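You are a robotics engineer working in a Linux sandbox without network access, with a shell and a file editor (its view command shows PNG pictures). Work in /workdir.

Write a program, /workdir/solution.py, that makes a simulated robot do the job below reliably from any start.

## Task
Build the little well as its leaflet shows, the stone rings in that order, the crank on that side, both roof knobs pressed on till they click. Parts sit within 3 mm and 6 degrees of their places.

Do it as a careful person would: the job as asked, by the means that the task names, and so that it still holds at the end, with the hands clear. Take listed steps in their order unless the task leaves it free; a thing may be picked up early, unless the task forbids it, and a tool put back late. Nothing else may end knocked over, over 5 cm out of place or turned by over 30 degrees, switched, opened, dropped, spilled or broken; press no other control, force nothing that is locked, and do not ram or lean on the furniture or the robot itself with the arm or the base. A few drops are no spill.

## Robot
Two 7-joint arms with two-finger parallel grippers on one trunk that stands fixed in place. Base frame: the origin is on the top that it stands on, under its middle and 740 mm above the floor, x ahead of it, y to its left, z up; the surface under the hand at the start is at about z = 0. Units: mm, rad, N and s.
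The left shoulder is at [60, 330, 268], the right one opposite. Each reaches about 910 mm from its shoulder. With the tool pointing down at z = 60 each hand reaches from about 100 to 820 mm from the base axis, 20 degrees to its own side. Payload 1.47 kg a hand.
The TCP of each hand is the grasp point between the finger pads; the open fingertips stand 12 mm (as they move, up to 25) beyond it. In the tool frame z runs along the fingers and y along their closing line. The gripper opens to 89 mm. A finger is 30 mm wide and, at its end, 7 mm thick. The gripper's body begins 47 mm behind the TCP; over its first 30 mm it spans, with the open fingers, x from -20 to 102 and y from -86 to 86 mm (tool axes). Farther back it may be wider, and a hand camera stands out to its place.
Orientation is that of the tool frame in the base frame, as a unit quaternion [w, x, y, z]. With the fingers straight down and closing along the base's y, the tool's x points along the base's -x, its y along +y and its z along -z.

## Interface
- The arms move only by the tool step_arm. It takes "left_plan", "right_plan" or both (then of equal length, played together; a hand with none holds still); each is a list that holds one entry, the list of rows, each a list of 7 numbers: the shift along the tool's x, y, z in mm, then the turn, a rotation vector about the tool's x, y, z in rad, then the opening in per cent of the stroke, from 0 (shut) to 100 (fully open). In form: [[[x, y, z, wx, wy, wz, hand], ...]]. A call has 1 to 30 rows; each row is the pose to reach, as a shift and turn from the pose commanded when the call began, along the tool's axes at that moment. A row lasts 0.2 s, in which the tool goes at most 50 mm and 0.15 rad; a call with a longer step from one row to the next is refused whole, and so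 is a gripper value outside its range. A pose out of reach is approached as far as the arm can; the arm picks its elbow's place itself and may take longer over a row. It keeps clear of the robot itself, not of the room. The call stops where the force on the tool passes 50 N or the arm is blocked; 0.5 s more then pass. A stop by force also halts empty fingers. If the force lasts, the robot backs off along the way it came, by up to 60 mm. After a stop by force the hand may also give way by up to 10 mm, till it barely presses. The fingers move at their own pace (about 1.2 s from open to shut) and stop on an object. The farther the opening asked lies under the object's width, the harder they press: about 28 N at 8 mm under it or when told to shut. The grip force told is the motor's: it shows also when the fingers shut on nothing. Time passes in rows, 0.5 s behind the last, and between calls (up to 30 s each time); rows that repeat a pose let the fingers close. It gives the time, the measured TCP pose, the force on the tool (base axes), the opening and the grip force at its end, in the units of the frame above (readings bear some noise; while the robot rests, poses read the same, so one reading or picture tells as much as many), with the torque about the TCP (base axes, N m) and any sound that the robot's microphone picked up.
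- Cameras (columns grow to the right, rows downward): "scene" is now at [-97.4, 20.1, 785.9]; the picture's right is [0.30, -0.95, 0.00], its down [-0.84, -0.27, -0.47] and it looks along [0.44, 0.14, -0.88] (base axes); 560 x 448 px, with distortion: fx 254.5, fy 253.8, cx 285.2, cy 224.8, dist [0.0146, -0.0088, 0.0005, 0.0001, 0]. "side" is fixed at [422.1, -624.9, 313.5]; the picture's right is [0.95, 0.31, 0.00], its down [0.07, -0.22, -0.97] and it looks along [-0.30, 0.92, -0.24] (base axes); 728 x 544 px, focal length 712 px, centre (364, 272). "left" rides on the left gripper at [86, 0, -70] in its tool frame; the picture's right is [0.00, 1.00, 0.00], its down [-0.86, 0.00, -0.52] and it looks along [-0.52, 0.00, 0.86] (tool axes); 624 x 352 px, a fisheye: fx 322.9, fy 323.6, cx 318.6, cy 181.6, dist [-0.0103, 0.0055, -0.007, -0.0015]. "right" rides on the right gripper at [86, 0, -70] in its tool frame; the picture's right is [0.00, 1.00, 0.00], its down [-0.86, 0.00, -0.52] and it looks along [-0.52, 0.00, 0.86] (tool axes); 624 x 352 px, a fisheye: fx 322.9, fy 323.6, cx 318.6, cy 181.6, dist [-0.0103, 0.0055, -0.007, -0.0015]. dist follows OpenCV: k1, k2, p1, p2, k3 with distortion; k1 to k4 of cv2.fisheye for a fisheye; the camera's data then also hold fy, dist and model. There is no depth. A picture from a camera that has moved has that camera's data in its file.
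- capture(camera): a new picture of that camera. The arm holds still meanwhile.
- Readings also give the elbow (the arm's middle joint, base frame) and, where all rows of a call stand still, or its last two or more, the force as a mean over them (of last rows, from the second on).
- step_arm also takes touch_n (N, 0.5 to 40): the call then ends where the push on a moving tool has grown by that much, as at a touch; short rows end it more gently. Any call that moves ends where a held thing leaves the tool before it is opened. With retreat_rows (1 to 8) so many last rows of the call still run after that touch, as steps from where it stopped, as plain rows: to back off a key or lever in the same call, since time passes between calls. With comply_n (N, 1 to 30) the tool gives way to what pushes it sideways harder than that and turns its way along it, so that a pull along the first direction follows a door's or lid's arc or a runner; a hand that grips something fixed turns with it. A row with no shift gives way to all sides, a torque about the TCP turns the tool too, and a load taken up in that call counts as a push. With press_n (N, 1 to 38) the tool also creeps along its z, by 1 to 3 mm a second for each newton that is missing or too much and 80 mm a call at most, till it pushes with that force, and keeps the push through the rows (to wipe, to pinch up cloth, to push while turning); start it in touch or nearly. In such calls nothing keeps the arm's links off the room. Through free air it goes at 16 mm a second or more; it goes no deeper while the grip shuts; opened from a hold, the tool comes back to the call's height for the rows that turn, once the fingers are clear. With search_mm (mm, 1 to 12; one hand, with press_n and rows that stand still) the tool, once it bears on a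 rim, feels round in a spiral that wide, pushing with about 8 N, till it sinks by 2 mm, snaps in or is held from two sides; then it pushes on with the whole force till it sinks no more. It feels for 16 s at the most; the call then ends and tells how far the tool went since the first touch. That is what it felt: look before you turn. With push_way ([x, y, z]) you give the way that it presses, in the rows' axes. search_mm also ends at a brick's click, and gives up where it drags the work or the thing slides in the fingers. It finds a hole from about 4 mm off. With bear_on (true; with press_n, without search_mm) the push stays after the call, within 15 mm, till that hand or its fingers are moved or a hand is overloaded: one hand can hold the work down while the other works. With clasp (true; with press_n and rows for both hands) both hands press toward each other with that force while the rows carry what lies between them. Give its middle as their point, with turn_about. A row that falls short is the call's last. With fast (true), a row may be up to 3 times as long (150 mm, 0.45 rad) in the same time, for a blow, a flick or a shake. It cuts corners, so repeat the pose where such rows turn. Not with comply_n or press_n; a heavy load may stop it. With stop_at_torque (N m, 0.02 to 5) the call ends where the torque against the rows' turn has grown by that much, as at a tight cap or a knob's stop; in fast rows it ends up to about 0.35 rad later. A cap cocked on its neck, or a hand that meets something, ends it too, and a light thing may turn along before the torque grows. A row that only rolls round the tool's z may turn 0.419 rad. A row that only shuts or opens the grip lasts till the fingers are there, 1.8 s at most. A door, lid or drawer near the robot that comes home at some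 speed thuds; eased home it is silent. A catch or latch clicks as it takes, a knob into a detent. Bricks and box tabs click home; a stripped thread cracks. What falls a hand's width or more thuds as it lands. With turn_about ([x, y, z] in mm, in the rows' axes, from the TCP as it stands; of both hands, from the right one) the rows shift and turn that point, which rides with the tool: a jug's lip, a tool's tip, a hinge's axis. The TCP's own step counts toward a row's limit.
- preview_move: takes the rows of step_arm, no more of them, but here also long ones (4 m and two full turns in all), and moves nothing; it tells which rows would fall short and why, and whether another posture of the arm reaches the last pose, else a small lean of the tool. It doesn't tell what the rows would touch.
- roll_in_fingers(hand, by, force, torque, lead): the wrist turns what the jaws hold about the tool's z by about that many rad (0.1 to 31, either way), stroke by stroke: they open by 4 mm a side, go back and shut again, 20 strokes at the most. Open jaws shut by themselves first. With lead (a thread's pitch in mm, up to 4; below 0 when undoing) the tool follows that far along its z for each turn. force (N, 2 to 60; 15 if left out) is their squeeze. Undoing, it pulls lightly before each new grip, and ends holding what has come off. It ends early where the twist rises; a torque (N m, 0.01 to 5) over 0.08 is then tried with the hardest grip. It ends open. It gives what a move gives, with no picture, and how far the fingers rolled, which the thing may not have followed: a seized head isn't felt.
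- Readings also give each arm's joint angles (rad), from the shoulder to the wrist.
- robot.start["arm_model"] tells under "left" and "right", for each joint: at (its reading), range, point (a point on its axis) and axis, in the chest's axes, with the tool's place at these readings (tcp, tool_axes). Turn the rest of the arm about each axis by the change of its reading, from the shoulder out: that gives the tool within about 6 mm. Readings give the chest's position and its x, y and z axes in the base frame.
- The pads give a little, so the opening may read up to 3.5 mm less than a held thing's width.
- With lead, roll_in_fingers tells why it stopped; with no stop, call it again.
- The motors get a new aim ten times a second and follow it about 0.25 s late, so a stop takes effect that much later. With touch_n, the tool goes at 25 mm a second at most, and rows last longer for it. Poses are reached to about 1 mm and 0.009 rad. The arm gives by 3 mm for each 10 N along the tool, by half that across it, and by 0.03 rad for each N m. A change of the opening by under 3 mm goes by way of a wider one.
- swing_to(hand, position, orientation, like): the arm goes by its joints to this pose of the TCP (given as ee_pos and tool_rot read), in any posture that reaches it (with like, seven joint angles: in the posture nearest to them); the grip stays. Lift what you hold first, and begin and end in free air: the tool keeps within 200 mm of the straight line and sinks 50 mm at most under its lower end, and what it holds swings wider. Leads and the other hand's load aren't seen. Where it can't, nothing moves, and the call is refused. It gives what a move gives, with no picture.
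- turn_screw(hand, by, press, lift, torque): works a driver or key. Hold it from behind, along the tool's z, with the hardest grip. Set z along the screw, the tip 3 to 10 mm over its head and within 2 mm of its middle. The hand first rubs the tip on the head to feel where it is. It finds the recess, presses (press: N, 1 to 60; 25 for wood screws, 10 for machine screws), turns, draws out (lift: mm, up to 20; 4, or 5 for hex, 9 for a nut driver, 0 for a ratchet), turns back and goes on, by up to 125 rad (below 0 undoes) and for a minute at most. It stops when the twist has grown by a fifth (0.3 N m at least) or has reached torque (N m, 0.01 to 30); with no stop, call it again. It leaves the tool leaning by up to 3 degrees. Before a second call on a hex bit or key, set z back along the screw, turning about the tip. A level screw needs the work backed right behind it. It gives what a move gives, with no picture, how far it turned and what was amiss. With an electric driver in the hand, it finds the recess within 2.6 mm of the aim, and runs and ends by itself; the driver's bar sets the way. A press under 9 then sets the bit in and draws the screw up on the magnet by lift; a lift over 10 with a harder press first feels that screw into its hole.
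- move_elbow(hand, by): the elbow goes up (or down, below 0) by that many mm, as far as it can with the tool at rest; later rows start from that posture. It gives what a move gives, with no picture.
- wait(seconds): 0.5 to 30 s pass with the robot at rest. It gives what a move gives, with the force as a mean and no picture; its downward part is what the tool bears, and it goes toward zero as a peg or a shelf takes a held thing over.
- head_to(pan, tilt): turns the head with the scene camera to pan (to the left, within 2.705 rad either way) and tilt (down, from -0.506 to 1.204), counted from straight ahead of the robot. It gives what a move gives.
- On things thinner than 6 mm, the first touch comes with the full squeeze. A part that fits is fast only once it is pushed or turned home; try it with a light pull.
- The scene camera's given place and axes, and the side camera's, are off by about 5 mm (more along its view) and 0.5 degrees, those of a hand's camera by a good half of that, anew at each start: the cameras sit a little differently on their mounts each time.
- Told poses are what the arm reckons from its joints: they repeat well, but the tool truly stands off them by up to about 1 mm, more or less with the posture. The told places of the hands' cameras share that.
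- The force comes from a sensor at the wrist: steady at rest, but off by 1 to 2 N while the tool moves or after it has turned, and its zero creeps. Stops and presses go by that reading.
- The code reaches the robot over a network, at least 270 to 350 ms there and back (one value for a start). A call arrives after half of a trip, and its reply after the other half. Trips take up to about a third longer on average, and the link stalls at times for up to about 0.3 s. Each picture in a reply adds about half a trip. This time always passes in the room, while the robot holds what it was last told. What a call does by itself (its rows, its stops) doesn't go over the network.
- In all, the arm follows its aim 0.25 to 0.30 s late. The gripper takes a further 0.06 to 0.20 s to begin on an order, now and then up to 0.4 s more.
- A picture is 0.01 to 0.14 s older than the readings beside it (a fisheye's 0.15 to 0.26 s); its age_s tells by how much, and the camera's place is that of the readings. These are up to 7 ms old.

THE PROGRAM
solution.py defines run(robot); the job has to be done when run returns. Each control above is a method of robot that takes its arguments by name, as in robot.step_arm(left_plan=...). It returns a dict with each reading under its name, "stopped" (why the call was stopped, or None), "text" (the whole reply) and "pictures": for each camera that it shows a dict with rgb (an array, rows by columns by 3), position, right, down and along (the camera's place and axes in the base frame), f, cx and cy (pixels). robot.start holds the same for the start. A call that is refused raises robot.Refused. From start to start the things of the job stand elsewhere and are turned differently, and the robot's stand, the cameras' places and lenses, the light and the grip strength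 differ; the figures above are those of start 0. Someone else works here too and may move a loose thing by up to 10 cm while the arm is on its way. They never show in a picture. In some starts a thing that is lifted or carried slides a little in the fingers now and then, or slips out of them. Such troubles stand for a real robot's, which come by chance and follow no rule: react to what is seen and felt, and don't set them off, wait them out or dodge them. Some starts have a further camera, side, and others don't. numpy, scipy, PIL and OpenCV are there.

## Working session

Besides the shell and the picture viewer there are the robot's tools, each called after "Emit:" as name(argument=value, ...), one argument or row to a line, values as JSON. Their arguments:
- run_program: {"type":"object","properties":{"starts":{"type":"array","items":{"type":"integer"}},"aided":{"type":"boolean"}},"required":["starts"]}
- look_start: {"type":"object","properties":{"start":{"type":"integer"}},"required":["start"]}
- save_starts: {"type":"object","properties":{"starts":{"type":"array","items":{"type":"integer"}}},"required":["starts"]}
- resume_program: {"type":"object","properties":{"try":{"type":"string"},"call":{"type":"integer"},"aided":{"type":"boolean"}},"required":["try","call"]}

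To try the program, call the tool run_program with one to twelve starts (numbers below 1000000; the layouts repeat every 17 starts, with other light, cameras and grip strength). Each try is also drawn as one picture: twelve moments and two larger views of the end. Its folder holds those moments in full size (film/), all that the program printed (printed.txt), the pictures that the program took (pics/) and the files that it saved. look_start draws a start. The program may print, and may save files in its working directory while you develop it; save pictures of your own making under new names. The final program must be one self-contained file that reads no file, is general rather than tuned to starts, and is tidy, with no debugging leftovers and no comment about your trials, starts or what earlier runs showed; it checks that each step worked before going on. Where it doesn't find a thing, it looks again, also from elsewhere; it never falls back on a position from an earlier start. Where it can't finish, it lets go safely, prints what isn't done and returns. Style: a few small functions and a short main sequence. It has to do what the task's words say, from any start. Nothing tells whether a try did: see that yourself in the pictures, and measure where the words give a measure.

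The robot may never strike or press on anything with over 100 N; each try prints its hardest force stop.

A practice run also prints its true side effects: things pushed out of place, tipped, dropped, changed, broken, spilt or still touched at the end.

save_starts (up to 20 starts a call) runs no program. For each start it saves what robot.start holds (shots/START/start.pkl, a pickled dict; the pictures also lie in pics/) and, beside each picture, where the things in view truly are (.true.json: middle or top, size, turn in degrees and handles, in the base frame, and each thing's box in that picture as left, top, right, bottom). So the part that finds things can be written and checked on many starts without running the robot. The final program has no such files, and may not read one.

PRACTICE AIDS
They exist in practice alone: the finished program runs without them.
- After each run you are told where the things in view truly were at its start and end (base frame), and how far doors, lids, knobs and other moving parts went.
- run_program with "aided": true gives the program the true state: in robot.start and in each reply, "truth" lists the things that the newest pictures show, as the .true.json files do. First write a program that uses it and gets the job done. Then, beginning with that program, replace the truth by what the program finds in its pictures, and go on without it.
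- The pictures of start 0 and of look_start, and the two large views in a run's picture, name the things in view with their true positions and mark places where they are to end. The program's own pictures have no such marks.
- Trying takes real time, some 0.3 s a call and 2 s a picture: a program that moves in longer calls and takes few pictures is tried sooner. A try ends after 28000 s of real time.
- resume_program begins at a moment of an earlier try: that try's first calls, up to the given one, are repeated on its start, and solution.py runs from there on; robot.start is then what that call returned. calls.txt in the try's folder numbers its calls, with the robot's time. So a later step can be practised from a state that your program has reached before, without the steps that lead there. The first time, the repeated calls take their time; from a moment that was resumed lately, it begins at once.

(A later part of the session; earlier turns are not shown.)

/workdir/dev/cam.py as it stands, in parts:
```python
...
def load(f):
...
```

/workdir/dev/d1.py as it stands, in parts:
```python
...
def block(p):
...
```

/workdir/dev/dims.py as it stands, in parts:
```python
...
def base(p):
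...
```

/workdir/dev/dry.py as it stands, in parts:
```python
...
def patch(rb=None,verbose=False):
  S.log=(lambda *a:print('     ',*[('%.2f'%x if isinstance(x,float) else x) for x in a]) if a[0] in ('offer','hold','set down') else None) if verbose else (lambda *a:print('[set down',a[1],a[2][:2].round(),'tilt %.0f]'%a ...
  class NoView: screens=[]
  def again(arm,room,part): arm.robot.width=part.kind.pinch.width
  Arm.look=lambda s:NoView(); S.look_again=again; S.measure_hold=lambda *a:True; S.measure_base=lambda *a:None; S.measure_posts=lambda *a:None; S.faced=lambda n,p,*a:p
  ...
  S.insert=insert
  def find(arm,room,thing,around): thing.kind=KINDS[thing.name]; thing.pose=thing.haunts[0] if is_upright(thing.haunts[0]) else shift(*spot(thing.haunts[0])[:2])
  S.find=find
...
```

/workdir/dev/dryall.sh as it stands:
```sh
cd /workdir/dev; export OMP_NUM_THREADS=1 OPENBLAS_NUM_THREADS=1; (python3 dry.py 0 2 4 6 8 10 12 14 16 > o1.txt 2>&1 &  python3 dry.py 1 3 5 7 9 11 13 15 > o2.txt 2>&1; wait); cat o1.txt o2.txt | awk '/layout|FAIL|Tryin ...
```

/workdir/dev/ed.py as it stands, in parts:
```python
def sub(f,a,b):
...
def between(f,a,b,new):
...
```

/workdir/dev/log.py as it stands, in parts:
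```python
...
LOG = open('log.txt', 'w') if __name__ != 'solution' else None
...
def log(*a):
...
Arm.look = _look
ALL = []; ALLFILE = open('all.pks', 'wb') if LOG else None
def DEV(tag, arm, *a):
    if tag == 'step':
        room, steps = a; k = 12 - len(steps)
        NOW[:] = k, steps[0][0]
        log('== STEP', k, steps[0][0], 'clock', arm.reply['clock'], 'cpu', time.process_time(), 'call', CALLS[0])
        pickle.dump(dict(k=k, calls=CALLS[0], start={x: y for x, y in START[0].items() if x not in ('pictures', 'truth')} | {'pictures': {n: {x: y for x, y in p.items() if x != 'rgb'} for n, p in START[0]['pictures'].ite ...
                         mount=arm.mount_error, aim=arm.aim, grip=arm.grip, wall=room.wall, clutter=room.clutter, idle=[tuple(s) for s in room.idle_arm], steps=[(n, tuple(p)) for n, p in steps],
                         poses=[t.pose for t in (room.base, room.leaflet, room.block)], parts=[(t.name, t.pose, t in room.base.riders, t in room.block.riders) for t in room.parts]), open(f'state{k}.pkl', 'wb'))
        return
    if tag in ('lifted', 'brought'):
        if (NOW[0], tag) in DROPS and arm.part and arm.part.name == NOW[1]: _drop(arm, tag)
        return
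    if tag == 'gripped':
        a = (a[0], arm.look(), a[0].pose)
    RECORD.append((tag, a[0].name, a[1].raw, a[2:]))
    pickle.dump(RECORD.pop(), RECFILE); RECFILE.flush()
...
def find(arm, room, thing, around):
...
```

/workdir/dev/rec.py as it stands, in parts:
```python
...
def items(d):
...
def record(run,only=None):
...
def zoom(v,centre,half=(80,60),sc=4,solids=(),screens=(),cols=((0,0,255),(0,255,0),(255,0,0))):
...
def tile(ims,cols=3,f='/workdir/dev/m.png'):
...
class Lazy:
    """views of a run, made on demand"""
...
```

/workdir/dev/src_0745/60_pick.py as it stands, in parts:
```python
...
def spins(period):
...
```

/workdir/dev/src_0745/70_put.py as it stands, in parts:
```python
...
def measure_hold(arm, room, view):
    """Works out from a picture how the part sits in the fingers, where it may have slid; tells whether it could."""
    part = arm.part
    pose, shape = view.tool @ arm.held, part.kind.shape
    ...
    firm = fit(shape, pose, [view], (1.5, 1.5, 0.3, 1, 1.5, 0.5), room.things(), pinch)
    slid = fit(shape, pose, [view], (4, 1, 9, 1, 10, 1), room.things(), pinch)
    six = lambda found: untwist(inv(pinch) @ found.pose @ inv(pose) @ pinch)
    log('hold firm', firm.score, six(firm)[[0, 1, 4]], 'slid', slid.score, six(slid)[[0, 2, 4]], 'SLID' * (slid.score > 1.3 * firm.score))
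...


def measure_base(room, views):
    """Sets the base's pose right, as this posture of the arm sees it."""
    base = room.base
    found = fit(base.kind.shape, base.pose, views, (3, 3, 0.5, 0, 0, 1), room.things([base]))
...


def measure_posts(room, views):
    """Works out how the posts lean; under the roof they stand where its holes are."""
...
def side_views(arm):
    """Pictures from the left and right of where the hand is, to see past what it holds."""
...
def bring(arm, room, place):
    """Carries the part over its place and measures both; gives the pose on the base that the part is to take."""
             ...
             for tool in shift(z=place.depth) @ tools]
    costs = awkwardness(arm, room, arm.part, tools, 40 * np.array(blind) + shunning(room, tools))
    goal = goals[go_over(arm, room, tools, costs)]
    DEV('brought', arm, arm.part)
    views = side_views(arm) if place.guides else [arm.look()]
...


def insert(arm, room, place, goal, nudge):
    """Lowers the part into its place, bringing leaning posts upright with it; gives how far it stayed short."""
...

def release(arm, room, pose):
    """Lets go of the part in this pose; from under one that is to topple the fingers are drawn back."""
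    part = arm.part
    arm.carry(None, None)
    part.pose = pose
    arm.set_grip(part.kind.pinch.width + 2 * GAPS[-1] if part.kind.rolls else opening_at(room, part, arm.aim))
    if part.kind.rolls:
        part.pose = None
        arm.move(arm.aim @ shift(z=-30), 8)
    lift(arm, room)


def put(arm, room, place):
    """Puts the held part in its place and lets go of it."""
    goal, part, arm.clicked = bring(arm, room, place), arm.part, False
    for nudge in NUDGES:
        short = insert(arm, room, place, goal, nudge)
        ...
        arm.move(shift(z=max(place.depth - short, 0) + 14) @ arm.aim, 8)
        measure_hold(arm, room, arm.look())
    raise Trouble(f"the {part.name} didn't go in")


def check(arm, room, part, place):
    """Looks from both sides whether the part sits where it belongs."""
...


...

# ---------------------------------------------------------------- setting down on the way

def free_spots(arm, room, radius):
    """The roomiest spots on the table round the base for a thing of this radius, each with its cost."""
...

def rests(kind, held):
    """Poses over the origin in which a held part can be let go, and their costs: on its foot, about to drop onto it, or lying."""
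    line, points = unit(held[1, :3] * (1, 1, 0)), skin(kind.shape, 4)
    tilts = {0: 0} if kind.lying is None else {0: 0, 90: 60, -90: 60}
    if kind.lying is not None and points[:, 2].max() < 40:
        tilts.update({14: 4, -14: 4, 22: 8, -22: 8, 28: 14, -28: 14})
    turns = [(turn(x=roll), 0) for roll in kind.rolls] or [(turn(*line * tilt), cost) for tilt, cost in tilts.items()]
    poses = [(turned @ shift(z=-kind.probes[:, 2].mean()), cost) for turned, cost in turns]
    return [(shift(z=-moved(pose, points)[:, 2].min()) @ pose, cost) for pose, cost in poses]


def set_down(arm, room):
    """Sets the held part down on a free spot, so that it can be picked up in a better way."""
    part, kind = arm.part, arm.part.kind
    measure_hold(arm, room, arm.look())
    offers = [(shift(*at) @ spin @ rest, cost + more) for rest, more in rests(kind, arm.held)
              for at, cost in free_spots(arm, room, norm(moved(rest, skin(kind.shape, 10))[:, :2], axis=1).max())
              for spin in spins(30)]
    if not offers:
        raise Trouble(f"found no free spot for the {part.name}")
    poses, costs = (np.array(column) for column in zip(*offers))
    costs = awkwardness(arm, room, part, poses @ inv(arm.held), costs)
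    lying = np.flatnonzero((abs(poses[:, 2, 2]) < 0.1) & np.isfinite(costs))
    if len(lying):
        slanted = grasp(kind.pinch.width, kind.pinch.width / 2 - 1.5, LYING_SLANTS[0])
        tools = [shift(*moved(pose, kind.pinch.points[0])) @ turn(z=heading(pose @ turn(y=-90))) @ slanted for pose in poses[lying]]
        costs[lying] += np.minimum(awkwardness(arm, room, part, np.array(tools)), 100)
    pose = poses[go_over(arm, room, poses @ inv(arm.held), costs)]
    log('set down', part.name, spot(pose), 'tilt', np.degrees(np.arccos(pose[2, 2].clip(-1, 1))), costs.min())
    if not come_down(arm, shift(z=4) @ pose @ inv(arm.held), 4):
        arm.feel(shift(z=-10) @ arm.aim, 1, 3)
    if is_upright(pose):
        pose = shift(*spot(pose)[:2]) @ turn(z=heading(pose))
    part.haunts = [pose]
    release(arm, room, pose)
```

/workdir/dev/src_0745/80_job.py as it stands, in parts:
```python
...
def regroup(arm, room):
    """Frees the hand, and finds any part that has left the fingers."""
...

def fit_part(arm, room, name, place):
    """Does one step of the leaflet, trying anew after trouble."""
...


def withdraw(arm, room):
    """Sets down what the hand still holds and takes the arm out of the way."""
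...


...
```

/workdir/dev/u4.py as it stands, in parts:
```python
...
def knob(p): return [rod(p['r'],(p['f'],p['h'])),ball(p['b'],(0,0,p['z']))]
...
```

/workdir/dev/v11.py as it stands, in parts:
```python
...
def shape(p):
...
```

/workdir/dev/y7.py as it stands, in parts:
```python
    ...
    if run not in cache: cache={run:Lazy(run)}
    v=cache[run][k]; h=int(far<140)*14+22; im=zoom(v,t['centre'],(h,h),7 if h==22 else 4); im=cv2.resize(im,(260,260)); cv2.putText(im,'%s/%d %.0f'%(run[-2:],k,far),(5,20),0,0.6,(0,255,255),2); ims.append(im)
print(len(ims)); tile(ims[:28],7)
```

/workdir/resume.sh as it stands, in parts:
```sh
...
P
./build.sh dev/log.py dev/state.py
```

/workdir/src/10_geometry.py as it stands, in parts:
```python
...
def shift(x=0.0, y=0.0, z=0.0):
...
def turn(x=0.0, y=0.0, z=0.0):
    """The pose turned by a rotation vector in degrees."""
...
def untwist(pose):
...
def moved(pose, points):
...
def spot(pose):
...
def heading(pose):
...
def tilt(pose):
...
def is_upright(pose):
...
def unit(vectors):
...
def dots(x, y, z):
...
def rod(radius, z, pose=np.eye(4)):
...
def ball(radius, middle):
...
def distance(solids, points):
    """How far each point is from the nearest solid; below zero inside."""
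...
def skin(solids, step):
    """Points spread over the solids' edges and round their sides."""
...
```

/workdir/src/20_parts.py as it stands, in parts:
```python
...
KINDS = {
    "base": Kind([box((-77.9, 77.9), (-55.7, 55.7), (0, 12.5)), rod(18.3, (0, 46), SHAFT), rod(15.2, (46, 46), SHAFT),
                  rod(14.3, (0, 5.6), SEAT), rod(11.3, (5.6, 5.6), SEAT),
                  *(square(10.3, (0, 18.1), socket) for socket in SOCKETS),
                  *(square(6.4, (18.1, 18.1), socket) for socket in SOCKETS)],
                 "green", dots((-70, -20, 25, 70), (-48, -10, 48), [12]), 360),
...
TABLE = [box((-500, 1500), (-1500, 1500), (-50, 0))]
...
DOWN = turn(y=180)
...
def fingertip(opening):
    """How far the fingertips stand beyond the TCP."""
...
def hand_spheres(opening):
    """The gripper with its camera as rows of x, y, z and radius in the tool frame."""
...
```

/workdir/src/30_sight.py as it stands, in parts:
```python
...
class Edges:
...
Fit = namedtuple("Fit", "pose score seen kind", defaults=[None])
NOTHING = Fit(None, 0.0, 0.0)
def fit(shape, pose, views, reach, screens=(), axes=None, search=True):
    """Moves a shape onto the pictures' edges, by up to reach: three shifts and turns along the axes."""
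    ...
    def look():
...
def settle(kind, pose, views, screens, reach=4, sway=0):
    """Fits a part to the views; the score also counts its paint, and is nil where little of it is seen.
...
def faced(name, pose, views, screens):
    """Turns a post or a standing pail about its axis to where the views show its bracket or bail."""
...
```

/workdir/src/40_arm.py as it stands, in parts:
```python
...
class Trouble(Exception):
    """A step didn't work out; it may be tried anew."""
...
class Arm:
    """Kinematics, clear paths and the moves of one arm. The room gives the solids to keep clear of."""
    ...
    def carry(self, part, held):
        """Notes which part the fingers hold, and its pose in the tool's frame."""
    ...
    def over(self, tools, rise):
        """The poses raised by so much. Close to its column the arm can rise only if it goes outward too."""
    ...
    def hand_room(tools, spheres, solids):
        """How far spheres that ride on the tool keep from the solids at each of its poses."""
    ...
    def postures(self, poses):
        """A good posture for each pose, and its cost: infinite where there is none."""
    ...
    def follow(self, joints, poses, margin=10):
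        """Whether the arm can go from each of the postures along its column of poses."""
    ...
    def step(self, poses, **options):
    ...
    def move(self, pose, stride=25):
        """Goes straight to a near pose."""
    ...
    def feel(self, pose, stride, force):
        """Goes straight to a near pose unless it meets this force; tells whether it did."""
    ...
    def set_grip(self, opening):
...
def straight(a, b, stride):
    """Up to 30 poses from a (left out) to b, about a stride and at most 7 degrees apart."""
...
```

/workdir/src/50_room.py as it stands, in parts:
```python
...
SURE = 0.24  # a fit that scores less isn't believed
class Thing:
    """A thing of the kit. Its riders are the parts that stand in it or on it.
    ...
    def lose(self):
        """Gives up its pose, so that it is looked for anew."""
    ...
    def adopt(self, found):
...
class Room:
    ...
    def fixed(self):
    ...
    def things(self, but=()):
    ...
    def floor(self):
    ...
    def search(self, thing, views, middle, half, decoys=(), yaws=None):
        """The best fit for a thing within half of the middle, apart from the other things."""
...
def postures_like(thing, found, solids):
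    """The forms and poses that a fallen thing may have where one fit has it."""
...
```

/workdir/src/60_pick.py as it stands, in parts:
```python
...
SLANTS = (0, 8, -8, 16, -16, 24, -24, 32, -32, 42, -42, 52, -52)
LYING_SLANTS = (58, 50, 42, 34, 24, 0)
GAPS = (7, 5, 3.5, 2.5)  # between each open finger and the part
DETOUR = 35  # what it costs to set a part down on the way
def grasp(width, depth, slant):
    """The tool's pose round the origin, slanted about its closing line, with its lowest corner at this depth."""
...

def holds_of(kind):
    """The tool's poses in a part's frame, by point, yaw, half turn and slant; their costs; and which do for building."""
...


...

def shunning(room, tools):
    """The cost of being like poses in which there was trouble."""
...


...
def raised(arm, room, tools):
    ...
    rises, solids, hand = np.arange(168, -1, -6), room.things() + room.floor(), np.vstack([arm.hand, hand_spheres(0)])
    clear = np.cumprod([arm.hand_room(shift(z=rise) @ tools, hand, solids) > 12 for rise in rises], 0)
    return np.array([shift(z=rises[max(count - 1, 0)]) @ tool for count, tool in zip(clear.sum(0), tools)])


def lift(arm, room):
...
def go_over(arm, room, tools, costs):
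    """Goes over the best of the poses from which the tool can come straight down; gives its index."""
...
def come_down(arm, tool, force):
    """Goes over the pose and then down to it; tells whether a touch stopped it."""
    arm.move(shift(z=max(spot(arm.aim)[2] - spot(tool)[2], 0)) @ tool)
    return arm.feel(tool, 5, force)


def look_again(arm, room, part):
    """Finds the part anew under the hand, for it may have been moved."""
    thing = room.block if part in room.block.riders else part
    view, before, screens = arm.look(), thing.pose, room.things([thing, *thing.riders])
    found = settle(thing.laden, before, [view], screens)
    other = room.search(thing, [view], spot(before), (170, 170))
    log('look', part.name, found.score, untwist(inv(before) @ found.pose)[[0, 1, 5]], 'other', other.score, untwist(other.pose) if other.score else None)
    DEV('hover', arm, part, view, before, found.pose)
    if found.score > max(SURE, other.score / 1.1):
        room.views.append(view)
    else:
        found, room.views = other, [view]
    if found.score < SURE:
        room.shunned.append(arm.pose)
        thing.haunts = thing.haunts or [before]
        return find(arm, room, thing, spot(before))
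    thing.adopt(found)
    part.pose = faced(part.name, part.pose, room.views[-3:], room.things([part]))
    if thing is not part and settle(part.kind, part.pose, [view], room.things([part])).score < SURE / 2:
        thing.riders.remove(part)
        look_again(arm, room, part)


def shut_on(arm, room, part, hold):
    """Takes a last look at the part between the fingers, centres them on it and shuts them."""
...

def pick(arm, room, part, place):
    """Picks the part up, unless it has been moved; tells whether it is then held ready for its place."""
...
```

```bash
cd /workdir && cat > /tmp/e2.py <<'E'
import sys; sys.path.insert(0,'dev')
from ed import *
F='60_pick.py'
between(F,'def holds_of','def shunning','''def holds_of(part):
    """The tool's poses in a part's frame, by point, yaw, half turn and slant; their costs; and which do for building."""
    kind, (width, points, depth, yaws, roll) = part.kind, part.kind.pinch
    grasps = [grasp(width, depth, slant) for slant in SLANTS]
    if kind.lying and not is_upright(part.pose):
        grasps += [turn(y=tilt(part.pose) * side) @ grasp(width, width / 2 - 1.8, -side * slant)
                   for side in (1, -1) for slant in LYING_SLANTS]
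    holds = np.array([[[shift(*point) @ turn(x=roll) @ turn(z=yaw + half) @ grasps for half in (0, 180)]
                       for yaw in yaws] for point in points])
    lean = 180 - tilt(holds)
    rank = np.arange(len(points)).reshape(-1, 1, 1, 1)
    askew = abs(np.sin(np.radians(2 * np.reshape(yaws, (-1, 1, 1))))) * bool(kind.period)
    tips = (holds @ [[-15, 15], [0, 0], [fingertip(width)] * 2, [1, 1]])[..., 2, :]
    free = Arm.hand_room(holds.reshape(-1, 4, 4), hand_spheres(width + 2), kind.shape).reshape(lean.shape) > 0
    builds = free & (rank == 0) & (lean < 38) & (tips.min(-1) > 0.5) & (not kind.rolls)
    return holds, np.where(free, lean / 2 + DETOUR * (lean > 45) + 3 * rank + 5 * askew, np.inf), builds


def clearance(arm, width, tools, solids, gap=GAPS[-1]):
    """How far the hand keeps from the solids when it comes down to these poses, open by the gap, and shuts to the width."""
    rooms = [arm.hand_room(arm.over(tools, rise), hand_spheres(width + 2 * gap), solids) for rise in (0, 15, 35, 60, 90, 120)]
    return np.min([*rooms, arm.hand_room(tools, hand_spheres(width), solids)], 0)


def tightness(arm, width, tools, solids):
    clear = clearance(arm, width, tools, solids)
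    return np.where(clear > 1, 200 / np.maximum(clear, 1) ** 2, np.inf)


def opening_at(arm, room, part, tool):
    """The opening that leaves the most play, to the part as well as to what stands round it."""
    width, solids = part.kind.pinch.width, room.things([part])
    return width + 2 * max(GAPS, key=lambda gap: min(gap, clearance(arm, width, tool[None], solids, gap)[0]))


def strain(arm, tools):
    """The cost of the postures at these poses, which is more where the arm can't rise from them as it is."""
    joints, costs = arm.postures(tools)
    return costs / 4 + 20 * ~arm.follow(joints, [arm.over(tools, rise) for rise in (25, 50, 75)])


def awkwardness(arm, room, width, tools, costs, but):
    """Adds the cost of having the hand at these poses: infinite if it can't get there without touching other things."""
    hand, solids = hand_spheres(width), room.things(but) + room.fixed() + arm.column
    terms = (lambda some: np.where((tilt(some) > 113) & (arm.hand_room(some, hand, TABLE) > 0.8), 0, np.inf),
             lambda some: tightness(arm, width, some, solids),
             lambda some: 8 * (arm.hand_room(some, hand[hand[:, 3] > 10], room.floor()) < 0),
             lambda some: strain(arm, some),
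             lambda some: arm.postures(arm.over(some, 70))[1] / 4)
    costs = costs + np.zeros(tools.shape[:-2])
    for term in terms:
        left = np.isfinite(costs)
        costs[left] += term(tools[left]) if left.any() else 0
    return costs


def hold_options(arm, room, part, place, but=()):
    """The ways to hold the part, what each costs, and with which it goes straight to its place, if it has one."""
    (holds, costs, builds), width, but = holds_of(part), part.kind.pinch.width, [part, *but]
    take = awkwardness(arm, room, width, part.pose @ holds, costs, but)
    give = np.full(take.shape, np.inf)
    if place:
        give = awkwardness(arm, room, width, room.base.pose @ place.pose @ holds, np.where(builds, 0, np.inf), but)
        give = give.min({0: (1, 2), 180: 2, 360: ()}[part.kind.period], keepdims=True) + np.zeros(take.shape)
        give -= np.nan_to_num(give.min(), posinf=0)
    left = np.isfinite(take)
    return holds[left], (take + np.minimum(give, DETOUR + 15))[left], (give < DETOUR + 15)[left]


def choose(arm, room, name, place):
    """The part to pick up next: one of this name that was handled before, or the handiest, or one that is in its way."""
    named, offers = [part for part in room.loose if part.name == name], []
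    detour = max(DETOUR - 10 * len(room.shunned), 10)
    named = [part for part in named if part.haunts] or named
    for part in named:
        others = [other for other in room.loose if other is not part]
        holds, costs, _ = hold_options(arm, room, part, place, others)
        if len(holds):
            tight = np.array([tightness(arm, part.kind.pinch.width, part.pose @ holds, other.solids) for other in others] + [0 * costs])
            costs += np.minimum(tight, detour).sum(0) + shunning(room, part.pose @ holds)
            worst = tight[:, costs.argmin()]
            offers.append((costs.min(), others[worst.argmax()] if worst.max() > detour else part))
            log('offer', name, costs.min(), offers[-1][1].name, worst.max())
    return min(offers, key=lambda offer: offer[0])[1] if offers else named[0]


''')
sub(F,'''    clear = np.cumprod([arm.hand_room(shift(z=rise) @ tools, hand, solids) > 12 for rise in rises], 0)
    return np.array([shift(z=rises[max(count - 1, 0)]) @ tool for count, tool in zip(clear.sum(0), tools)])
''','''    clear = np.cumprod([arm.hand_room(arm.over(tools, rise), hand, solids) > 12 for rise in rises], 0)
    return np.array([arm.over(tool, rises[max(count - 1, 0)]) for count, tool in zip(clear.sum(0), tools)])
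''')
sub(F,'''    arm.move(shift(z=max(spot(arm.aim)[2] - spot(tool)[2], 0)) @ tool)''','''    arm.move(arm.over(tool, max(spot(arm.aim)[2] - spot(tool)[2], 0)))''')
between(F,'def look_again','def shut_on','''def look_again(arm, room, part):
    """Finds the part anew under the hand, for it may have been moved."""
    thing = room.block if part in room.block.riders else part
    view, before, screens = arm.look(), thing.pose, room.things([thing, *thing.riders])
    found = settle(thing.laden, before, [view], screens)
    other = room.search(thing, [view], spot(before), (170, 170))
    log('look', part.name, found.score, untwist(inv(before) @ found.pose)[[0, 1, 5]], 'other', other.score, untwist(other.pose) if other.score else None)
    DEV('hover', arm, part, view, before, found.pose)
    if found.score > max(SURE, other.score / (1.4 if thing.haunts else 1.1)):
        room.views.append(view)
    else:
        found, room.views = NOTHING if thing.haunts else other, [view]
    if found.score < SURE:
        room.shunned.append(arm.pose)
        thing.haunts = thing.haunts or [before]
        return find(arm, room, thing, spot(before))
    thing.adopt(found)
    part.pose = faced(part.name, part.pose, room.views[-5:] if part.haunts else room.views[-3:], room.things([part]))
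    if thing is not part and settle(part.kind, part.pose, [view], room.things([part])).score < SURE / 2:
        thing.riders.remove(part)
        look_again(arm, room, part)


''')
between(F,'def pick(',None,'''def drag(arm, room, part):
    """Draws a low part out from where the fingers can't get round it, with their shut tips pressed on it."""
    solids, points = room.things([part]) + room.fixed() + arm.column, skin(part.solids, 6) + (0, 0, 2)
    if points[:, 2].max() > 70:
        raise Trouble(f"can't get at the {part.name}")
    ways = moved(np.eye(4), (spins(15) @ shift(30))[:, :3, 3])
    rooms = np.minimum(distance(solids, points + np.multiply.outer((0.2, 0.6, 1), ways)[:, :, None]), 30)
    way = shift(*ways[(rooms.mean(2) + rooms.min(2)).sum(0).argmax()])
    columns = moved(part.pose, part.kind.pinch.points)[:, None] + dots([0], [0], np.arange(0, 30, 0.5))
    tops = [column[distance(part.solids, column) < 0.5][-1] for column in columns if distance(part.solids, column[0]) < 0.5]
    tools = np.array([shift(*top) @ spin @ grasp(0, 0, slant) for top in tops for spin in spins(30) for slant in SLANTS])
    arm.set_grip(0)
    costs = awkwardness(arm, room, 0, tools, (180 - tilt(tools)) / 2 + shunning(room, tools), [part])
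    tool = tools[go_over(arm, room, tools, awkwardness(arm, room, 0, way @ tools, costs, [part]))]
    log('drag', part.name, spot(way), spot(tool), 180 - tilt(tool))
    come_down(arm, shift(z=-4) @ tool, 3)
    arm.step(straight(arm.aim, way @ arm.aim, 4), press_n=5, push_way=(-arm.aim[2, :3]).tolist())
    part.lose()
    lift(arm, room)


def pick(arm, room, part, place):
    """Picks the part up, unless it has been moved or has to be; tells whether it is then held ready for its place."""
    holds, costs, ready = hold_options(arm, room, part, place)
    if not len(holds):
        return drag(arm, room, part)
    arm.grip = max(arm.grip, part.kind.pinch.width + 2 * GAPS[0])
    best = go_over(arm, room, part.pose @ holds, costs + shunning(room, part.pose @ holds))
    kind, hold, planned = part.kind, holds[best], part.pose @ holds[best]
    log('hold', part.name, 'cost', costs[best], 'ready', ready[best], 'lean', 180 - tilt(hold), spot(hold))
    arm.set_grip(opening_at(arm, room, part, planned))
    hover = arm.aim
    look_again(arm, room, part)
    part.pose = min(part.pose @ spins(part.kind.period), key=lambda pose: norm(untwist(inv(planned) @ pose @ hold)[3:]))
    off = untwist(inv(planned) @ part.pose @ hold)
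    if part.kind is not kind or norm(off[:3]) > 8 or norm(off[3:]) > 12 or arm.aim is not hover:
        return False
    if come_down(arm, part.pose @ hold, 5):
        raise Trouble(f"touched something on the way to the {part.name}")
    held = shut_on(arm, room, part, hold)
    if part in room.block.riders:
        room.block.riders.remove(part)
    part.haunts = [part.pose] + ([room.base.pose @ shift(z=up) @ place.pose for up in (0, place.depth)] if place else [])
    DEV('gripped', arm, part)
    arm.carry(part, held)
    lift(arm, room)
    DEV('lifted', arm, part)
    return ready[best]
''')
sub(F,'ways = moved(np.eye(4), (spins(15) @ shift(30))[:, :3, 3])','ways = (spins(15) @ shift(30))[:, :3, 3]')
F='70_put.py'
sub(F,'''    slid = fit(shape, pose, [view], (4, 1, 9, 1, 10, 1), room.things(), pinch)
''','''    slid = NOTHING
    for pivot in (0, 20, -20, 40, -40, 60, -60, 85, -85):
        if pivot == 0 or max(firm.score, slid.score) < 0.42:
            trial = fit(shape, pinch @ turn(y=pivot) @ inv(pinch) @ pose, [view], (4, 1, 9, 1, 10, 1), room.things(), pinch)
            slid = trial if trial.score >= 1.15 * slid.score else slid
''')
sub(F,'''    costs = awkwardness(arm, room, arm.part, tools, 40 * np.array(blind) + shunning(room, tools))
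    goal = goals[go_over(arm, room, tools, costs)]
''','''    costs = awkwardness(arm, room, arm.part.kind.pinch.width, tools, 40 * np.array(blind) + shunning(room, tools), [])
    goal, held = goals[go_over(arm, room, tools, costs)], arm.held
''')
sub(F,'''    measure_base(room, views)
    if place.guides:
''','''    if tilt(inv(held) @ arm.held) > 14:
        raise Trouble(f"the {arm.part.name} has turned in the fingers")
    measure_base(room, views)
    if place.guides:
''')
between(F,'def release','def put(','''def release(arm, room, pose):
    """Lets go of the part in this pose; from under one that is to topple the fingers are drawn back."""
    part = arm.part
    arm.carry(None, None)
    part.pose = pose
    arm.set_grip(part.kind.pinch.width + 2 * GAPS[-1] if part.kind.rolls else opening_at(arm, room, part, arm.aim))
    if part.kind.rolls:
        arm.move(arm.aim @ shift(z=-30), 8)
    lift(arm, room)


''')
sub(F,'''        measure_hold(arm, room, arm.look())
    raise Trouble(f"the {part.name} didn't go in")''','''        measure_hold(arm, room, arm.look())
        if tilt(inv(held) @ arm.held) > 14:
            break
    raise Trouble(f"the {part.name} didn't go in")''')
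sub(F,'''    goal, part, arm.clicked = bring(arm, room, place), arm.part, False
''','''    goal, part, held = bring(arm, room, place), arm.part, arm.held
''')
between(F,'def check(','# ---------------------------------------------------------------- setting down','''def sits(room, part, place, views):
    """Whether the views show the part where it belongs."""
    kind = part.kind
    if not views or norm(spot(part.pose) - spot(room.base.pose @ place.pose)) > 15 or kind.rolls:
        return False
    measure_base(room, views)
    measure_posts(room, views)
    goal = min(room.base.pose @ place.pose @ spins(kind.period), key=lambda goal: norm(goal - part.pose))
    if tilt(inv(goal) @ part.pose) > 20 or kind.period == 360 and abs(heading(inv(goal) @ part.pose)) > 45:
        return False
    middle, screens = shift(z=kind.probes[:, 2].mean()), room.things([part])
    found = fit(kind.shape, goal, views, (5, 5, 5, 4, 4, 4 * bool(kind.period)), screens, goal @ middle)
    pose = faced(part.name, found.pose, views, screens)
    off = untwist(inv(goal @ middle) @ pose @ middle)
    log('check', found.score, found.seen, off)
    for view in views: DEV('check', view.arm, part, view, goal)
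    if found.score < 0.3 or norm(off[:2]) > place.slack or abs(off[2]) > 3 or norm(off[3:5]) > 6 or abs(off[5]) > 5.5:
        return False
    part.pose = pose if part.name == "post" else goal
    return True


def press_home(arm, room, knob):
    """Presses on a knob with shut fingers till it clicks."""
    arm.set_grip(0)
    tools = shift(*spot(knob.pose) + (0, 0, 18 + fingertip(0))) @ spins(30) @ DOWN
    tool = tools[go_over(arm, room, tools, np.zeros(len(tools)))]
    come_down(arm, shift(z=5) @ tool, 5)
    for force in (12, 20):
        if not arm.clicked:
            arm.feel(shift(z=-10) @ tool, 1, force)
    lift(arm, room)


''')
between(F,'def rests(',None,'''def rests(kind, held):
    """Poses over the origin in which a held part can be let go, and their costs.

    It may stand, be about to drop onto its foot, lie, or at worst be as it hangs in the upright hand."""
    line, points = unit(held[1, :3] * (1, 1, 0)), skin(kind.shape, 4)
    tilts = {0: 0, 90: 60, -90: 60} if kind.lying else {0: 0}
    if kind.lying and points[:, 2].max() < 40:
        tilts.update({14: 4, -14: 4, 22: 8, -22: 8, 28: 14, -28: 14})
    turns = [(turn(x=roll), 0) for roll in kind.rolls] or [(turn(*line * angle), cost) for angle, cost in tilts.items()]
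    hand = hand_spheres(kind.pinch.width)
    for turned, cost in [*turns, (DOWN @ held, 150)]:
        pose = shift(*-moved(turned, kind.probes).mean(0)) @ turned
        lowest = moved(pose, points)[:, 2].min()
        drop = max(lowest + 1 - Arm.hand_room(shift(z=500) @ pose @ inv(held)[None], hand, TABLE)[0] + 500, 0)
        yield shift(z=drop - lowest) @ pose, cost + 8 * drop


def set_down(arm, room):
    """Sets the held part down on a free spot, so that it can be picked up in a better way."""
    part, kind, width = arm.part, arm.part.kind, arm.part.kind.pinch.width
    measure_hold(arm, room, arm.look())
    offers = [(shift(*at) @ spin @ rest, cost + more) for rest, more in rests(kind, arm.held)
              for at, cost in free_spots(arm, room, norm(moved(rest, skin(kind.shape, 10))[:, :2], axis=1).max())
              for spin in spins(30)]
    if not offers:
        raise Trouble(f"found no free spot for the {part.name}")
    poses, costs = (np.array(column) for column in zip(*offers))
    tools = poses @ inv(arm.held)
    costs = awkwardness(arm, room, width, tools, costs + shunning(room, tools), [])
    lying = np.flatnonzero((abs(tilt(poses) - 90) < 6) & np.isfinite(costs) & bool(kind.lying))
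    if len(lying):
        slanted = grasp(width, width / 2 - 1.8, LYING_SLANTS[0])
        again = [shift(*moved(pose, kind.pinch.points[0])) @ turn(z=heading(pose @ turn(y=-90))) @ slanted for pose in poses[lying]]
        costs[lying] += np.minimum(awkwardness(arm, room, width, np.array(again), 0, []), 80)
    pose = poses[go_over(arm, room, tools, costs)]
    log('set down', part.name, spot(pose), 'tilt', tilt(pose), costs.min())
    if not come_down(arm, shift(z=4) @ pose @ inv(arm.held), 4):
        arm.feel(shift(z=-10) @ arm.aim, 1, 3)
    release(arm, room, pose)
    if tilt(pose) < 1 and not (kind.lying and part.haunts and not is_upright(part.haunts[0])):
        part.haunts = [pose]
    else:
        part.lose()
''')
between('80_job.py','def fit_part','def withdraw','''def advance(arm, room, part, place):
    """Brings a part nearer to its place, or out of the way if it has none; tells whether it is then in its place."""
    if not (place and sits(room, part, place, room.views[-4:])):
        if not pick(arm, room, part, place):
            return False
        arm.clicked = False
        put(arm, room, place)
        if not sits(room, part, place, side_views(arm)):
            raise Trouble(f"the {part.name} doesn't sit right")
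    if part.name == "knob" and not arm.clicked:
        press_home(arm, room, part)
        if not (arm.clicked and sits(room, part, place, side_views(arm))):
            raise Trouble("the knob didn't click on")
    return True


def fit_part(arm, room, name, place):
    """Does one step of the leaflet, trying anew after trouble."""
    room.shunned, arm.clicked = [], False
    for _ in range(24):
        part = None
        try:
            regroup(arm, room)
            part = choose(arm, room, name, place)
            if advance(arm, room, part, place if part.name == name else None):
                return room.base.riders.append(part)
        except Trouble as trouble:
            print(f"Trying anew: {trouble}")
            log('TROUBLE', str(trouble), arm.reply['clock'], spot(arm.pose))
            room.shunned.append(arm.pose)
            if part and part.pose is not None and part not in room.block.riders:
                part.lose()
            if len(room.shunned) >= 10:
                break
    raise Trouble(f"gave up on the {name}")


''')
sub('dev/log.py',"""    if tag == 'gripped':""","""    if tag == 'examined':
        thing, views, found, fits = a
        log('examined', len(views), 'views', sorted([(round(f.score, 2), int(tilt(f.pose))) for f in fits], reverse=True)[:8])
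        pickle.dump((tag, thing.name, [v.raw for v in views], (found.pose, thing.haunts, [tuple(s) for s in arm.room.things([thing])])), EXAMFILE); EXAMFILE.flush()
        return
    if tag == 'gripped':""")
sub('dev/log.py',"ALL = []; ","EXAMFILE = open('exam.pks', 'wb') if LOG else None\nALL = []; ")
sub('dev/dry.py',"thing.pose=thing.haunts[0] if is_upright(thing.haunts[0]) else shift(*spot(thing.haunts[0])[:2])","P=thing.haunts[-1]; thing.pose=P if abs(tilt(P)-90)<6 and thing.kind.lying else shift(*spot(P)[:2])@turn(z=heading(P))")
sub('dev/dry.py',"  class NoView: screens=[]","  class NoView: screens=[]; arm=None")
E
python3 /tmp/e2.py && ./build.sh dev/log.py && cat dev/data.py | head -30 && time dev/dryall.sh
```

```text
import sys,glob,pickle,numpy as np,cv2
sys.path.insert(0,'/workdir'); sys.path.insert(0,'/workdir/dev')
import solution as S
from solution import *
from plan import truth,BASE
from ortho import stack
from sheet import bright
np.set_printoptions(precision=2,suppress=True,linewidth=200)
class FakeRobot:
    class Refused(Exception): pass
    def __init__(s,start): s.start=start
def start(s): return pickle.load(open(f'/workdir/shots/{s}/start.pkl','rb'))
def raw(s): return pickle.load(open(sorted(glob.glob(f'/workdir/runs/00[789]_start{s}/data.pkl'))[-1],'rb'))
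def views(s,room=None):
    arm=Arm(FakeRobot(start(s)),'left',room); out=[]
    for tag,pic,rd in raw(s):
        arm.reply=rd; v=View(pic,arm); v.tag=tag; out.append(v)
    return arm,out
def bgr(v): return bright(np.clip(v.rgb,0,255).astype(np.uint8)[...,::-1].copy())
def draw(im,v,solids,col=(0,0,255),sc=1,screens=()):
    eye=spot(v.camera); p,_=outline(solids,eye,1.0); ok=~hidden(solids,p,eye)&v.sees(p,screens)
    for x,y in (v.project(p[ok])+0.5)*sc-0.5:
        im[int(round(y)),int(round(x))]=col
    return im
import re,os
def runtruth(s):
    T={}
    for t in truth(s):
        c=np.array(t['centre'],float); P=shift(c[0],c[1])@turn(z=t['yaw']); n=t['name']
        k={'grey stone ring':'grey ring','cream stone ring':'cream ring','red stone ring':'red ring','toy pail':'pail','well post':'post','windlass':'windlass','tie beam':'beam','well roof':'roof','roof knob':'knob','well leaflet':'leaflet'}.get(n)bash: dev/dryall.sh: Permission denied

real	0m0.000s
user	0m0.000s
sys	0m0.000s
```

```bash
cd /workdir && time bash dev/dryall.sh
```

```text
== layout 0
   grey ring [grey ring lean 0 c 4] Traceback (most recent call last):
  File "/workdir/dev/dry.py", line 47, in <module>
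    rb,arm,room=setup(s); print('== layout',s); build(rb,arm,room)awk: cmd. line:1: (FILENAME=- FNR=5) fatal: attempt to access field -1

real	0m7.013s
user	0m13.132s
sys	0m0.260s
```

```bash
cd /workdir && tail -12 dev/o1.txt
```

```text
  File "/workdir/solution.py", line 1741, in fit_part
    if advance(arm, room, part, place if part.name == name else None):
       ~~~~~~~^^^^^^^^^^^^^^^^^^^^^^^^^^^^^^^^^^^^^^^^^^^^^^^^^^^^^^^
  File "/workdir/solution.py", line 1720, in advance
    if not pick(arm, room, part, place):
           ~~~~^^^^^^^^^^^^^^^^^^^^^^^^
  File "/workdir/solution.py", line 1452, in pick
    held = shut_on(arm, room, part, hold)
  File "/workdir/solution.py", line 1396, in shut_on
    for one in (view, room.views[-1]))
                      ~~~~~~~~~~^^^^
IndexError: list index out of range
```

```bash
cd /workdir && sed -i 's/def again(arm,room,part): arm.robot.width=part.kind.pinch.width/def again(arm,room,part): arm.robot.width=part.kind.pinch.width; room.views.append(NoView())/' dev/dry.py && sed -i 's/(\$(NF-2)<22) || (\$(NF-4)>5) || (\$NF>9)/(NF>5 \&\& (($(NF-2)<22) || ($(NF-4)>5) || ($NF>9)))/' dev/dryall.sh && time bash dev/dryall.sh
```

```text
== layout 0
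   cream ring [cream ring lean 32 c 64] swings 4 room 40 cpu 5.0
   grey ring [grey ring lean 24 c 45] swings 3 room 31 cpu 4.7
== layout 2
   cream ring [cream ring lean 24 c 61] swings 4 room 22 cpu 4.6
   knob [knob lean 32 c 36] swings 4 room 87 cpu 4.9
== layout 4
   cream ring [cream ring lean 32 c 65] swings 4 room 46 cpu 5.1
   post [post lean 24 c 25] swings 3 room 16 cpu 1.9
== layout 6
== layout 8
== layout 10
== layout 12
   grey ring [post lean 0 c 56] [set down post [266. -20.] tilt 0] [grey ring lean 32 c 65] swings 5 room 17 cpu 7.1
== layout 14
   cream ring [cream ring lean 32 c 69] swings 4 room 25 cpu 4.2
== layout 16
   knob [knob lean 32 c 36] swings 4 room 61 cpu 4.4
== layout 1
   cream ring [cream ring lean 32 c 72] swings 3 room 21 cpu 4.3
== layout 3
   beam [beam lean 32 c 33] swings 4 room 26 cpu 3.0
== layout 5
   cream ring [post lean 0 c 54] [set down post [266. -40.] tilt 0] [cream ring lean 32 c 86] swings 6 room 20 cpu 7.7
== layout 7
   cream ring [cream ring lean 16 c 31] swings 3 room 36 cpu 5.1
   post [post lean 16 c 23] swings 3 room 19 cpu 2.0
== layout 9
== layout 11
   cream ring [cream ring lean 16 c 34] swings 3 room 42 cpu 5.0
   red ring [red ring lean 0 c 21] swings 7 room 23 cpu 13.3
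== layout 13
   cream ring [cream ring lean 16 c 33] swings 2 room 30 cpu 4.8
   grey ring [post lean 8 c 58] [set down post [246. 420.] tilt 0] [post lean 0 c 53] [set down post [246. -40.] tilt 0] [grey ring lean 32 c 60] swings 12 room 28 cpu 11.9
== layout 15
   knob [knob lean 32 c 43] swings 4 room 14 cpu 4.5
real	7m39.874s
user	14m35.772s
sys	0m5.627s
```

```bash
cd /workdir/dev && export OMP_NUM_THREADS=1 OPENBLAS_NUM_THREADS=1 && cat > z2.py <<'E'
from rec import *
import time
L=pickle.load(open('lying.pkl','rb'))
cases=[('025_start72',[109,110,111,112]),('025_start72',[116,117,118]),('025_start72',[127,128,129]),('025_start76',[110,112,113]),('025_start76',[142,143]),('025_start76',[172,173]),('025_start69',[95,96,97])]
for run,ks in cases:
    Z=Lazy(run); vs=[Z[k] for k in ks]
    t=[l[5] for l in L if l[0]==run and l[1] in ks and l[2]=='roof knob'][0]
    th=Thing('knob'); th.haunts=[np.eye(4)]
    f0=Fit(shift(t['centre'][0]+2,t['centre'][1]-2),1,1,th.kind); t0=time.process_time()
    for views in [vs]+[[v] for v in vs]:
        fits=[settle(form,pose,views,[],6,4) for form,pose in postures_like(th,f0,[])]
        b=max(fits,key=lambda f:f.score); ax=b.pose[:3,2]
        print(run[-2:],len(views),'far',[int(norm(spot(v.camera)-t['centre'])) for v in views],'best %.2f tilt %.0f az %.0f'%(b.score,tilt(b.pose),np.degrees(np.arctan2(ax[1],ax[0]))),'upright %.2f'%max(f.score for f in fits if tilt(f.pose)<5),'| truth',t['tilt'],'off',moved(b.pose,(0,0,9))-t['centre'],'cpu %.1f'%(time.process_time()-t0)); t0=time.process_time()
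    print()
E
python3 z2.py
```

```text
72 4 far [191, 195, 172, 122] best 0.34 tilt 86 az 151 upright 0.20 | truth 87 off [ 0.17 -0.92  0.33] cpu 3.2
72 1 far [191] best 0.32 tilt 116 az 143 upright 0.25 | truth 87 off [-0.   -0.5   0.45] cpu 0.8
72 1 far [195] best 0.29 tilt 0 az 0 upright 0.29 | truth 87 off [4.09 1.69 2.  ] cpu 0.8
72 1 far [172] best 0.39 tilt 86 az 153 upright 0.36 | truth 87 off [ 0.12 -0.85  0.33] cpu 0.8
72 1 far [122] best 0.35 tilt 86 az 152 upright 0.23 | truth 87 off [-0.09 -0.77  0.33] cpu 1.0

72 3 far [184, 195, 130] best 0.27 tilt 86 az 131 upright 0.26 | truth 87 off [ 0.41 -0.99  0.33] cpu 2.4
72 1 far [184] best 0.32 tilt 86 az 130 upright 0.27 | truth 87 off [ 0.44 -1.    0.33] cpu 0.7
72 1 far [195] best 0.35 tilt 86 az 133 upright 0.34 | truth 87 off [ 0.54 -1.02  0.33] cpu 0.7
72 1 far [130] best 0.17 tilt 116 az 164 upright 0.14 | truth 87 off [-2.98  1.45  0.45] cpu 0.9

72 3 far [279, 183, 126] best 0.31 tilt 86 az 111 upright 0.22 | truth 84 off [-0.21 -1.23  0.33] cpu 2.1
72 1 far [279] best 0.34 tilt 0 az 0 upright 0.34 | truth 84 off [ 0.28 -3.99  2.  ] cpu 0.6
72 1 far [183] best 0.31 tilt 116 az -75 upright 0.29 | truth 84 off [ 3.13 -8.27  0.45] cpu 0.7
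72 1 far [126] best 0.33 tilt 86 az 110 upright 0.17 | truth 84 off [-0.07 -1.12  0.33] cpu 0.9

76 3 far [138, 190, 134] best 0.34 tilt 86 az 143 upright 0.18 | truth 85 off [ 0.13 -0.57  0.33] cpu 2.2
76 1 far [138] best 0.31 tilt 86 az 143 upright 0.22 | truth 85 off [0.91 0.41 0.33] cpu 0.8
76 1 far [190] best 0.38 tilt 86 az 144 upright 0.29 | truth 85 off [ 0.33 -0.61  0.33] cpu 0.7
76 1 far [134] best 0.49 tilt 86 az 141 upright 0.18 | truth 85 off [ 0.1  -0.55  0.33] cpu 0.8

76 2 far [192, 135] best 0.41 tilt 86 az 159 upright 0.32 | truth 85 off [ 0.7  -0.13  0.33] cpu 1.4
76 1 far [192] best 0.39 tilt 86 az 159 upright 0.36 | truth 85 off [ 0.81 -0.16  0.33] cpu 0.7
76 1 far [135] best 0.42 tilt 86 az 160 upright 0.34 | truth 85 off [ 0.52 -0.1   0.33] cpu 0.8

76 2 far [180, 131] best 0.45 tilt 86 az -48 upright 0.28 | truth 85 off [0.77 0.22 0.33] cpu 1.4
76 1 far [180] best 0.48 tilt 86 az -47 upright 0.39 | truth 85 off [0.61 0.23 0.33] cpu 0.7
76 1 far [131] best 0.41 tilt 86 az -49 upright 0.25 | truth 85 off [0.89 0.18 0.33] cpu 0.8

69 3 far [264, 282, 264] best 0.47 tilt 0 az 0 upright 0.47 | truth 116 off [ 2.56 -0.64  2.  ] cpu 1.4
69 1 far [264] best 0.46 tilt 0 az 0 upright 0.46 | truth 116 off [ 2.58 -0.71  2.  ] cpu 0.6
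69 1 far [282] best 0.47 tilt 0 az 0 upright 0.47 | truth 116 off [ 2.55 -0.6   2.  ] cpu 0.6
69 1 far [264] best 0.00 tilt 0 az 0 upright 0.00 | truth 116 off [ 2. -2.  2.] cpu 0.1
```

```bash
cd /workdir/dev && export OMP_NUM_THREADS=1 OPENBLAS_NUM_THREADS=1 && cat > z3.py <<'E'
from rec import *
import collections
old=[rod(6.7, (0.5, 6.8)), ball(7.1, (0, 0, 10.8))]; new=KINDS['knob'].shape
alt=[rod(7.2,(7.8,11.1)),rod(6.7,(0.5,7.8)),ball(6.8,(0,0,11.1)),rod(3.6,(0.5,0.5)),rod(4.5,(16.3,16.3))]
R=collections.defaultdict(list); keep=[]
for d in sorted(glob.glob('/workdir/runs/02[23]*')):
    try: rec=record(d.split('/')[-1],['knob'])
    except Exception as e: print(d,e); continue
    for v in rec:
        if v.tag=='hover': P=v.extra[1]
        elif v.tag in('between','check'): P=v.extra[0]
        elif v.tag=='measure': P=v.tool@v.extra[0]
        else: continue
        if not is_upright(P): continue
        reach=(2,2,0,0,0,0) if v.tag in('hover','between') else (2,2,0.3,0,0,0)
        f=[fit(s,P,[v],reach) for s in (old,new,alt)]
        if f[0].score>0.3:
            R[v.tag].append([x.score for x in f]+list((spot(f[1].pose)-spot(f[0].pose))@v.tool[:3,:3]))
            if v.tag in('between','measure'): keep.append((v.tag,v.pic,v.arm.reply,v.arm.mount_error,f[1].pose,d))
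for k,r in R.items(): r=np.array(r); print(k,len(r),'mean',r.mean(0),'min',r.min(0)[:3],'sd',r.std(0)[3:])
pickle.dump(keep,open('knobs.pkl','wb'))
E
python3 z3.py; cat refine.py
```

```text
hover 34 mean [ 0.58  0.64  0.57 -0.27  0.01 -0.  ] min [0.42 0.47 0.46] sd [0.57 0.03 0.02]
between 33 mean [ 0.49  0.53  0.51 -0.06 -0.01  0.02] min [0.35 0.38 0.38] sd [0.16 0.1  0.06]
measure 66 mean [ 0.54  0.51  0.47  0.03 -0.01 -0.03] min [0.39 0.39 0.36] sd [0.14 0.11 0.07]
check 64 mean [ 0.52  0.56  0.55  0.01 -0.01 -0.01] min [0.38 0.44 0.44] sd [0.09 0.09 0.03]
from rec import *
def refine(par,build,cases,free=None,posefree=(1,1,1,0,0,1),rounds=(3,2,1.5,1.2,1.2),group=None):
    """cases: (view,pose,screens); pose of each case is refit too (sigma posefree)"""
    names=list(free or par); par=dict(par); cases=[list(c) for c in cases]; pf=np.flatnonzero(posefree); P0=[c[1] for c in cases]
    for span in rounds:
        H=np.eye(len(names))*0.5; g=np.zeros(len(names)); tot=[]; ups=[]
        for c,p0 in zip(cases,P0):
            v,P,scr=c; sh=build(par); E=Edges(placed(P,sh),v,scr)
            if len(E.points)<10: ups.append(None); continue
            off,m=E.nearest(span); tot.append(m.mean())
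            # which solid does each point belong to, and how does it move
            loc=moved(inv(P),E.points); cols=[]
            own=np.argmin([abs(distance([s],loc))+(0 if s.half[2] else -1e-3*(abs(local(s,loc)[:,2])<1e-6)*(abs(distance([s._replace(half=s.half+[0,0,1])],loc))<0.05)+10*(abs(distance([s._replace(half=s.half+[0,0,1])],loc))>0.05)) for s in sh],0)
            for n in names:
                q=dict(par); q[n]+=0.05; sh2=build(q); new=loc.copy()
                for k,(a,b) in enumerate(zip(sh,sh2)):
                    i=own==k; new[i]=moved(b.pose,local(a,loc[i])*(b.half+1e-9)/(a.half+1e-9))
                cols.append(((v.project(moved(P,new))-E.pixels)*E.across).sum(1)/0.05)
            A=np.stack(cols,1); B=np.stack([E.offsets(P@twist(0.05*np.eye(6)[k])@inv(P))/0.05 for k in pf],1)
            w=m/3; d0=untwist(inv(p0)@P)[pf]; pr=1/np.array(posefree,float)[pf]**2
            Hb=(B.T*w)@B+np.diag(pr); gb=B.T@(w*off)-pr*d0; C=(A.T*w)@B
            H+=(A.T*w)@A-C@np.linalg.solve(Hb,C.T); g+=A.T@(w*off)-C@np.linalg.solve(Hb,gb); ups.append((Hb,gb,C))
        dx=np.linalg.solve(H,g)
        for n,d in zip(names,dx): par[n]+=d
        for c,u in zip(cases,ups):
            if u: six=np.zeros(6); six[pf]=np.linalg.solve(u[0],u[1]-u[2].T@dx); c[1]=c[1]@twist(six)
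    sd=np.sqrt(np.diag(inv(H)))
    print('score %.3f'%np.mean(tot),' '.join('%s=%.2f(%.2f)'%(n,par[n],s) for n,s in zip(names,sd)))
    return par,[c[1] for c in cases]
```

```bash
cd /workdir/dev && export OMP_NUM_THREADS=1 OPENBLAS_NUM_THREADS=1 && cat > z4.py <<'E'
from rec import *
L=pickle.load(open('lying.pkl','rb')); ims=[]; cur=None
P=[l for l in L if l[2]=='toy pail']; print(len(P)); print([(l[0][-2:],l[1],int(l[3]),l[5]['centre'],l[5]['yaw'],l[5]['tilt']) for l in P][:40])
for run,k,n,far,held,t in P[:24]:
    if run!=cur: Z=Lazy(run); cur=run
    v=Z[k]; im=zoom(v,t['centre'],(32,32),4); cv2.putText(im,'%s/%d %.0f'%(run[-2:],k,far),(5,20),0,0.6,(0,255,255),2); ims.append(im)
tile(ims,6)
E
python3 z4.py
```

```text
7
[('75', 44, 382, [389.0, -65.0, 10.0], -102.0, 92), ('75', 45, 253, [389.0, -65.0, 10.0], -102.0, 92), ('75', 46, 347, [389.0, -65.0, 10.0], -102.0, 92), ('75', 47, 303, [389.0, -65.0, 10.0], -102.0, 92), ('75', 48, 320, [389.0, -65.0, 10.0], -102.0, 92), ('75', 49, 260, [389.0, -65.0, 10.0], -102.0, 92), ('75', 51, 321, [389.0, -65.0, 10.0], -102.0, 92)]
```

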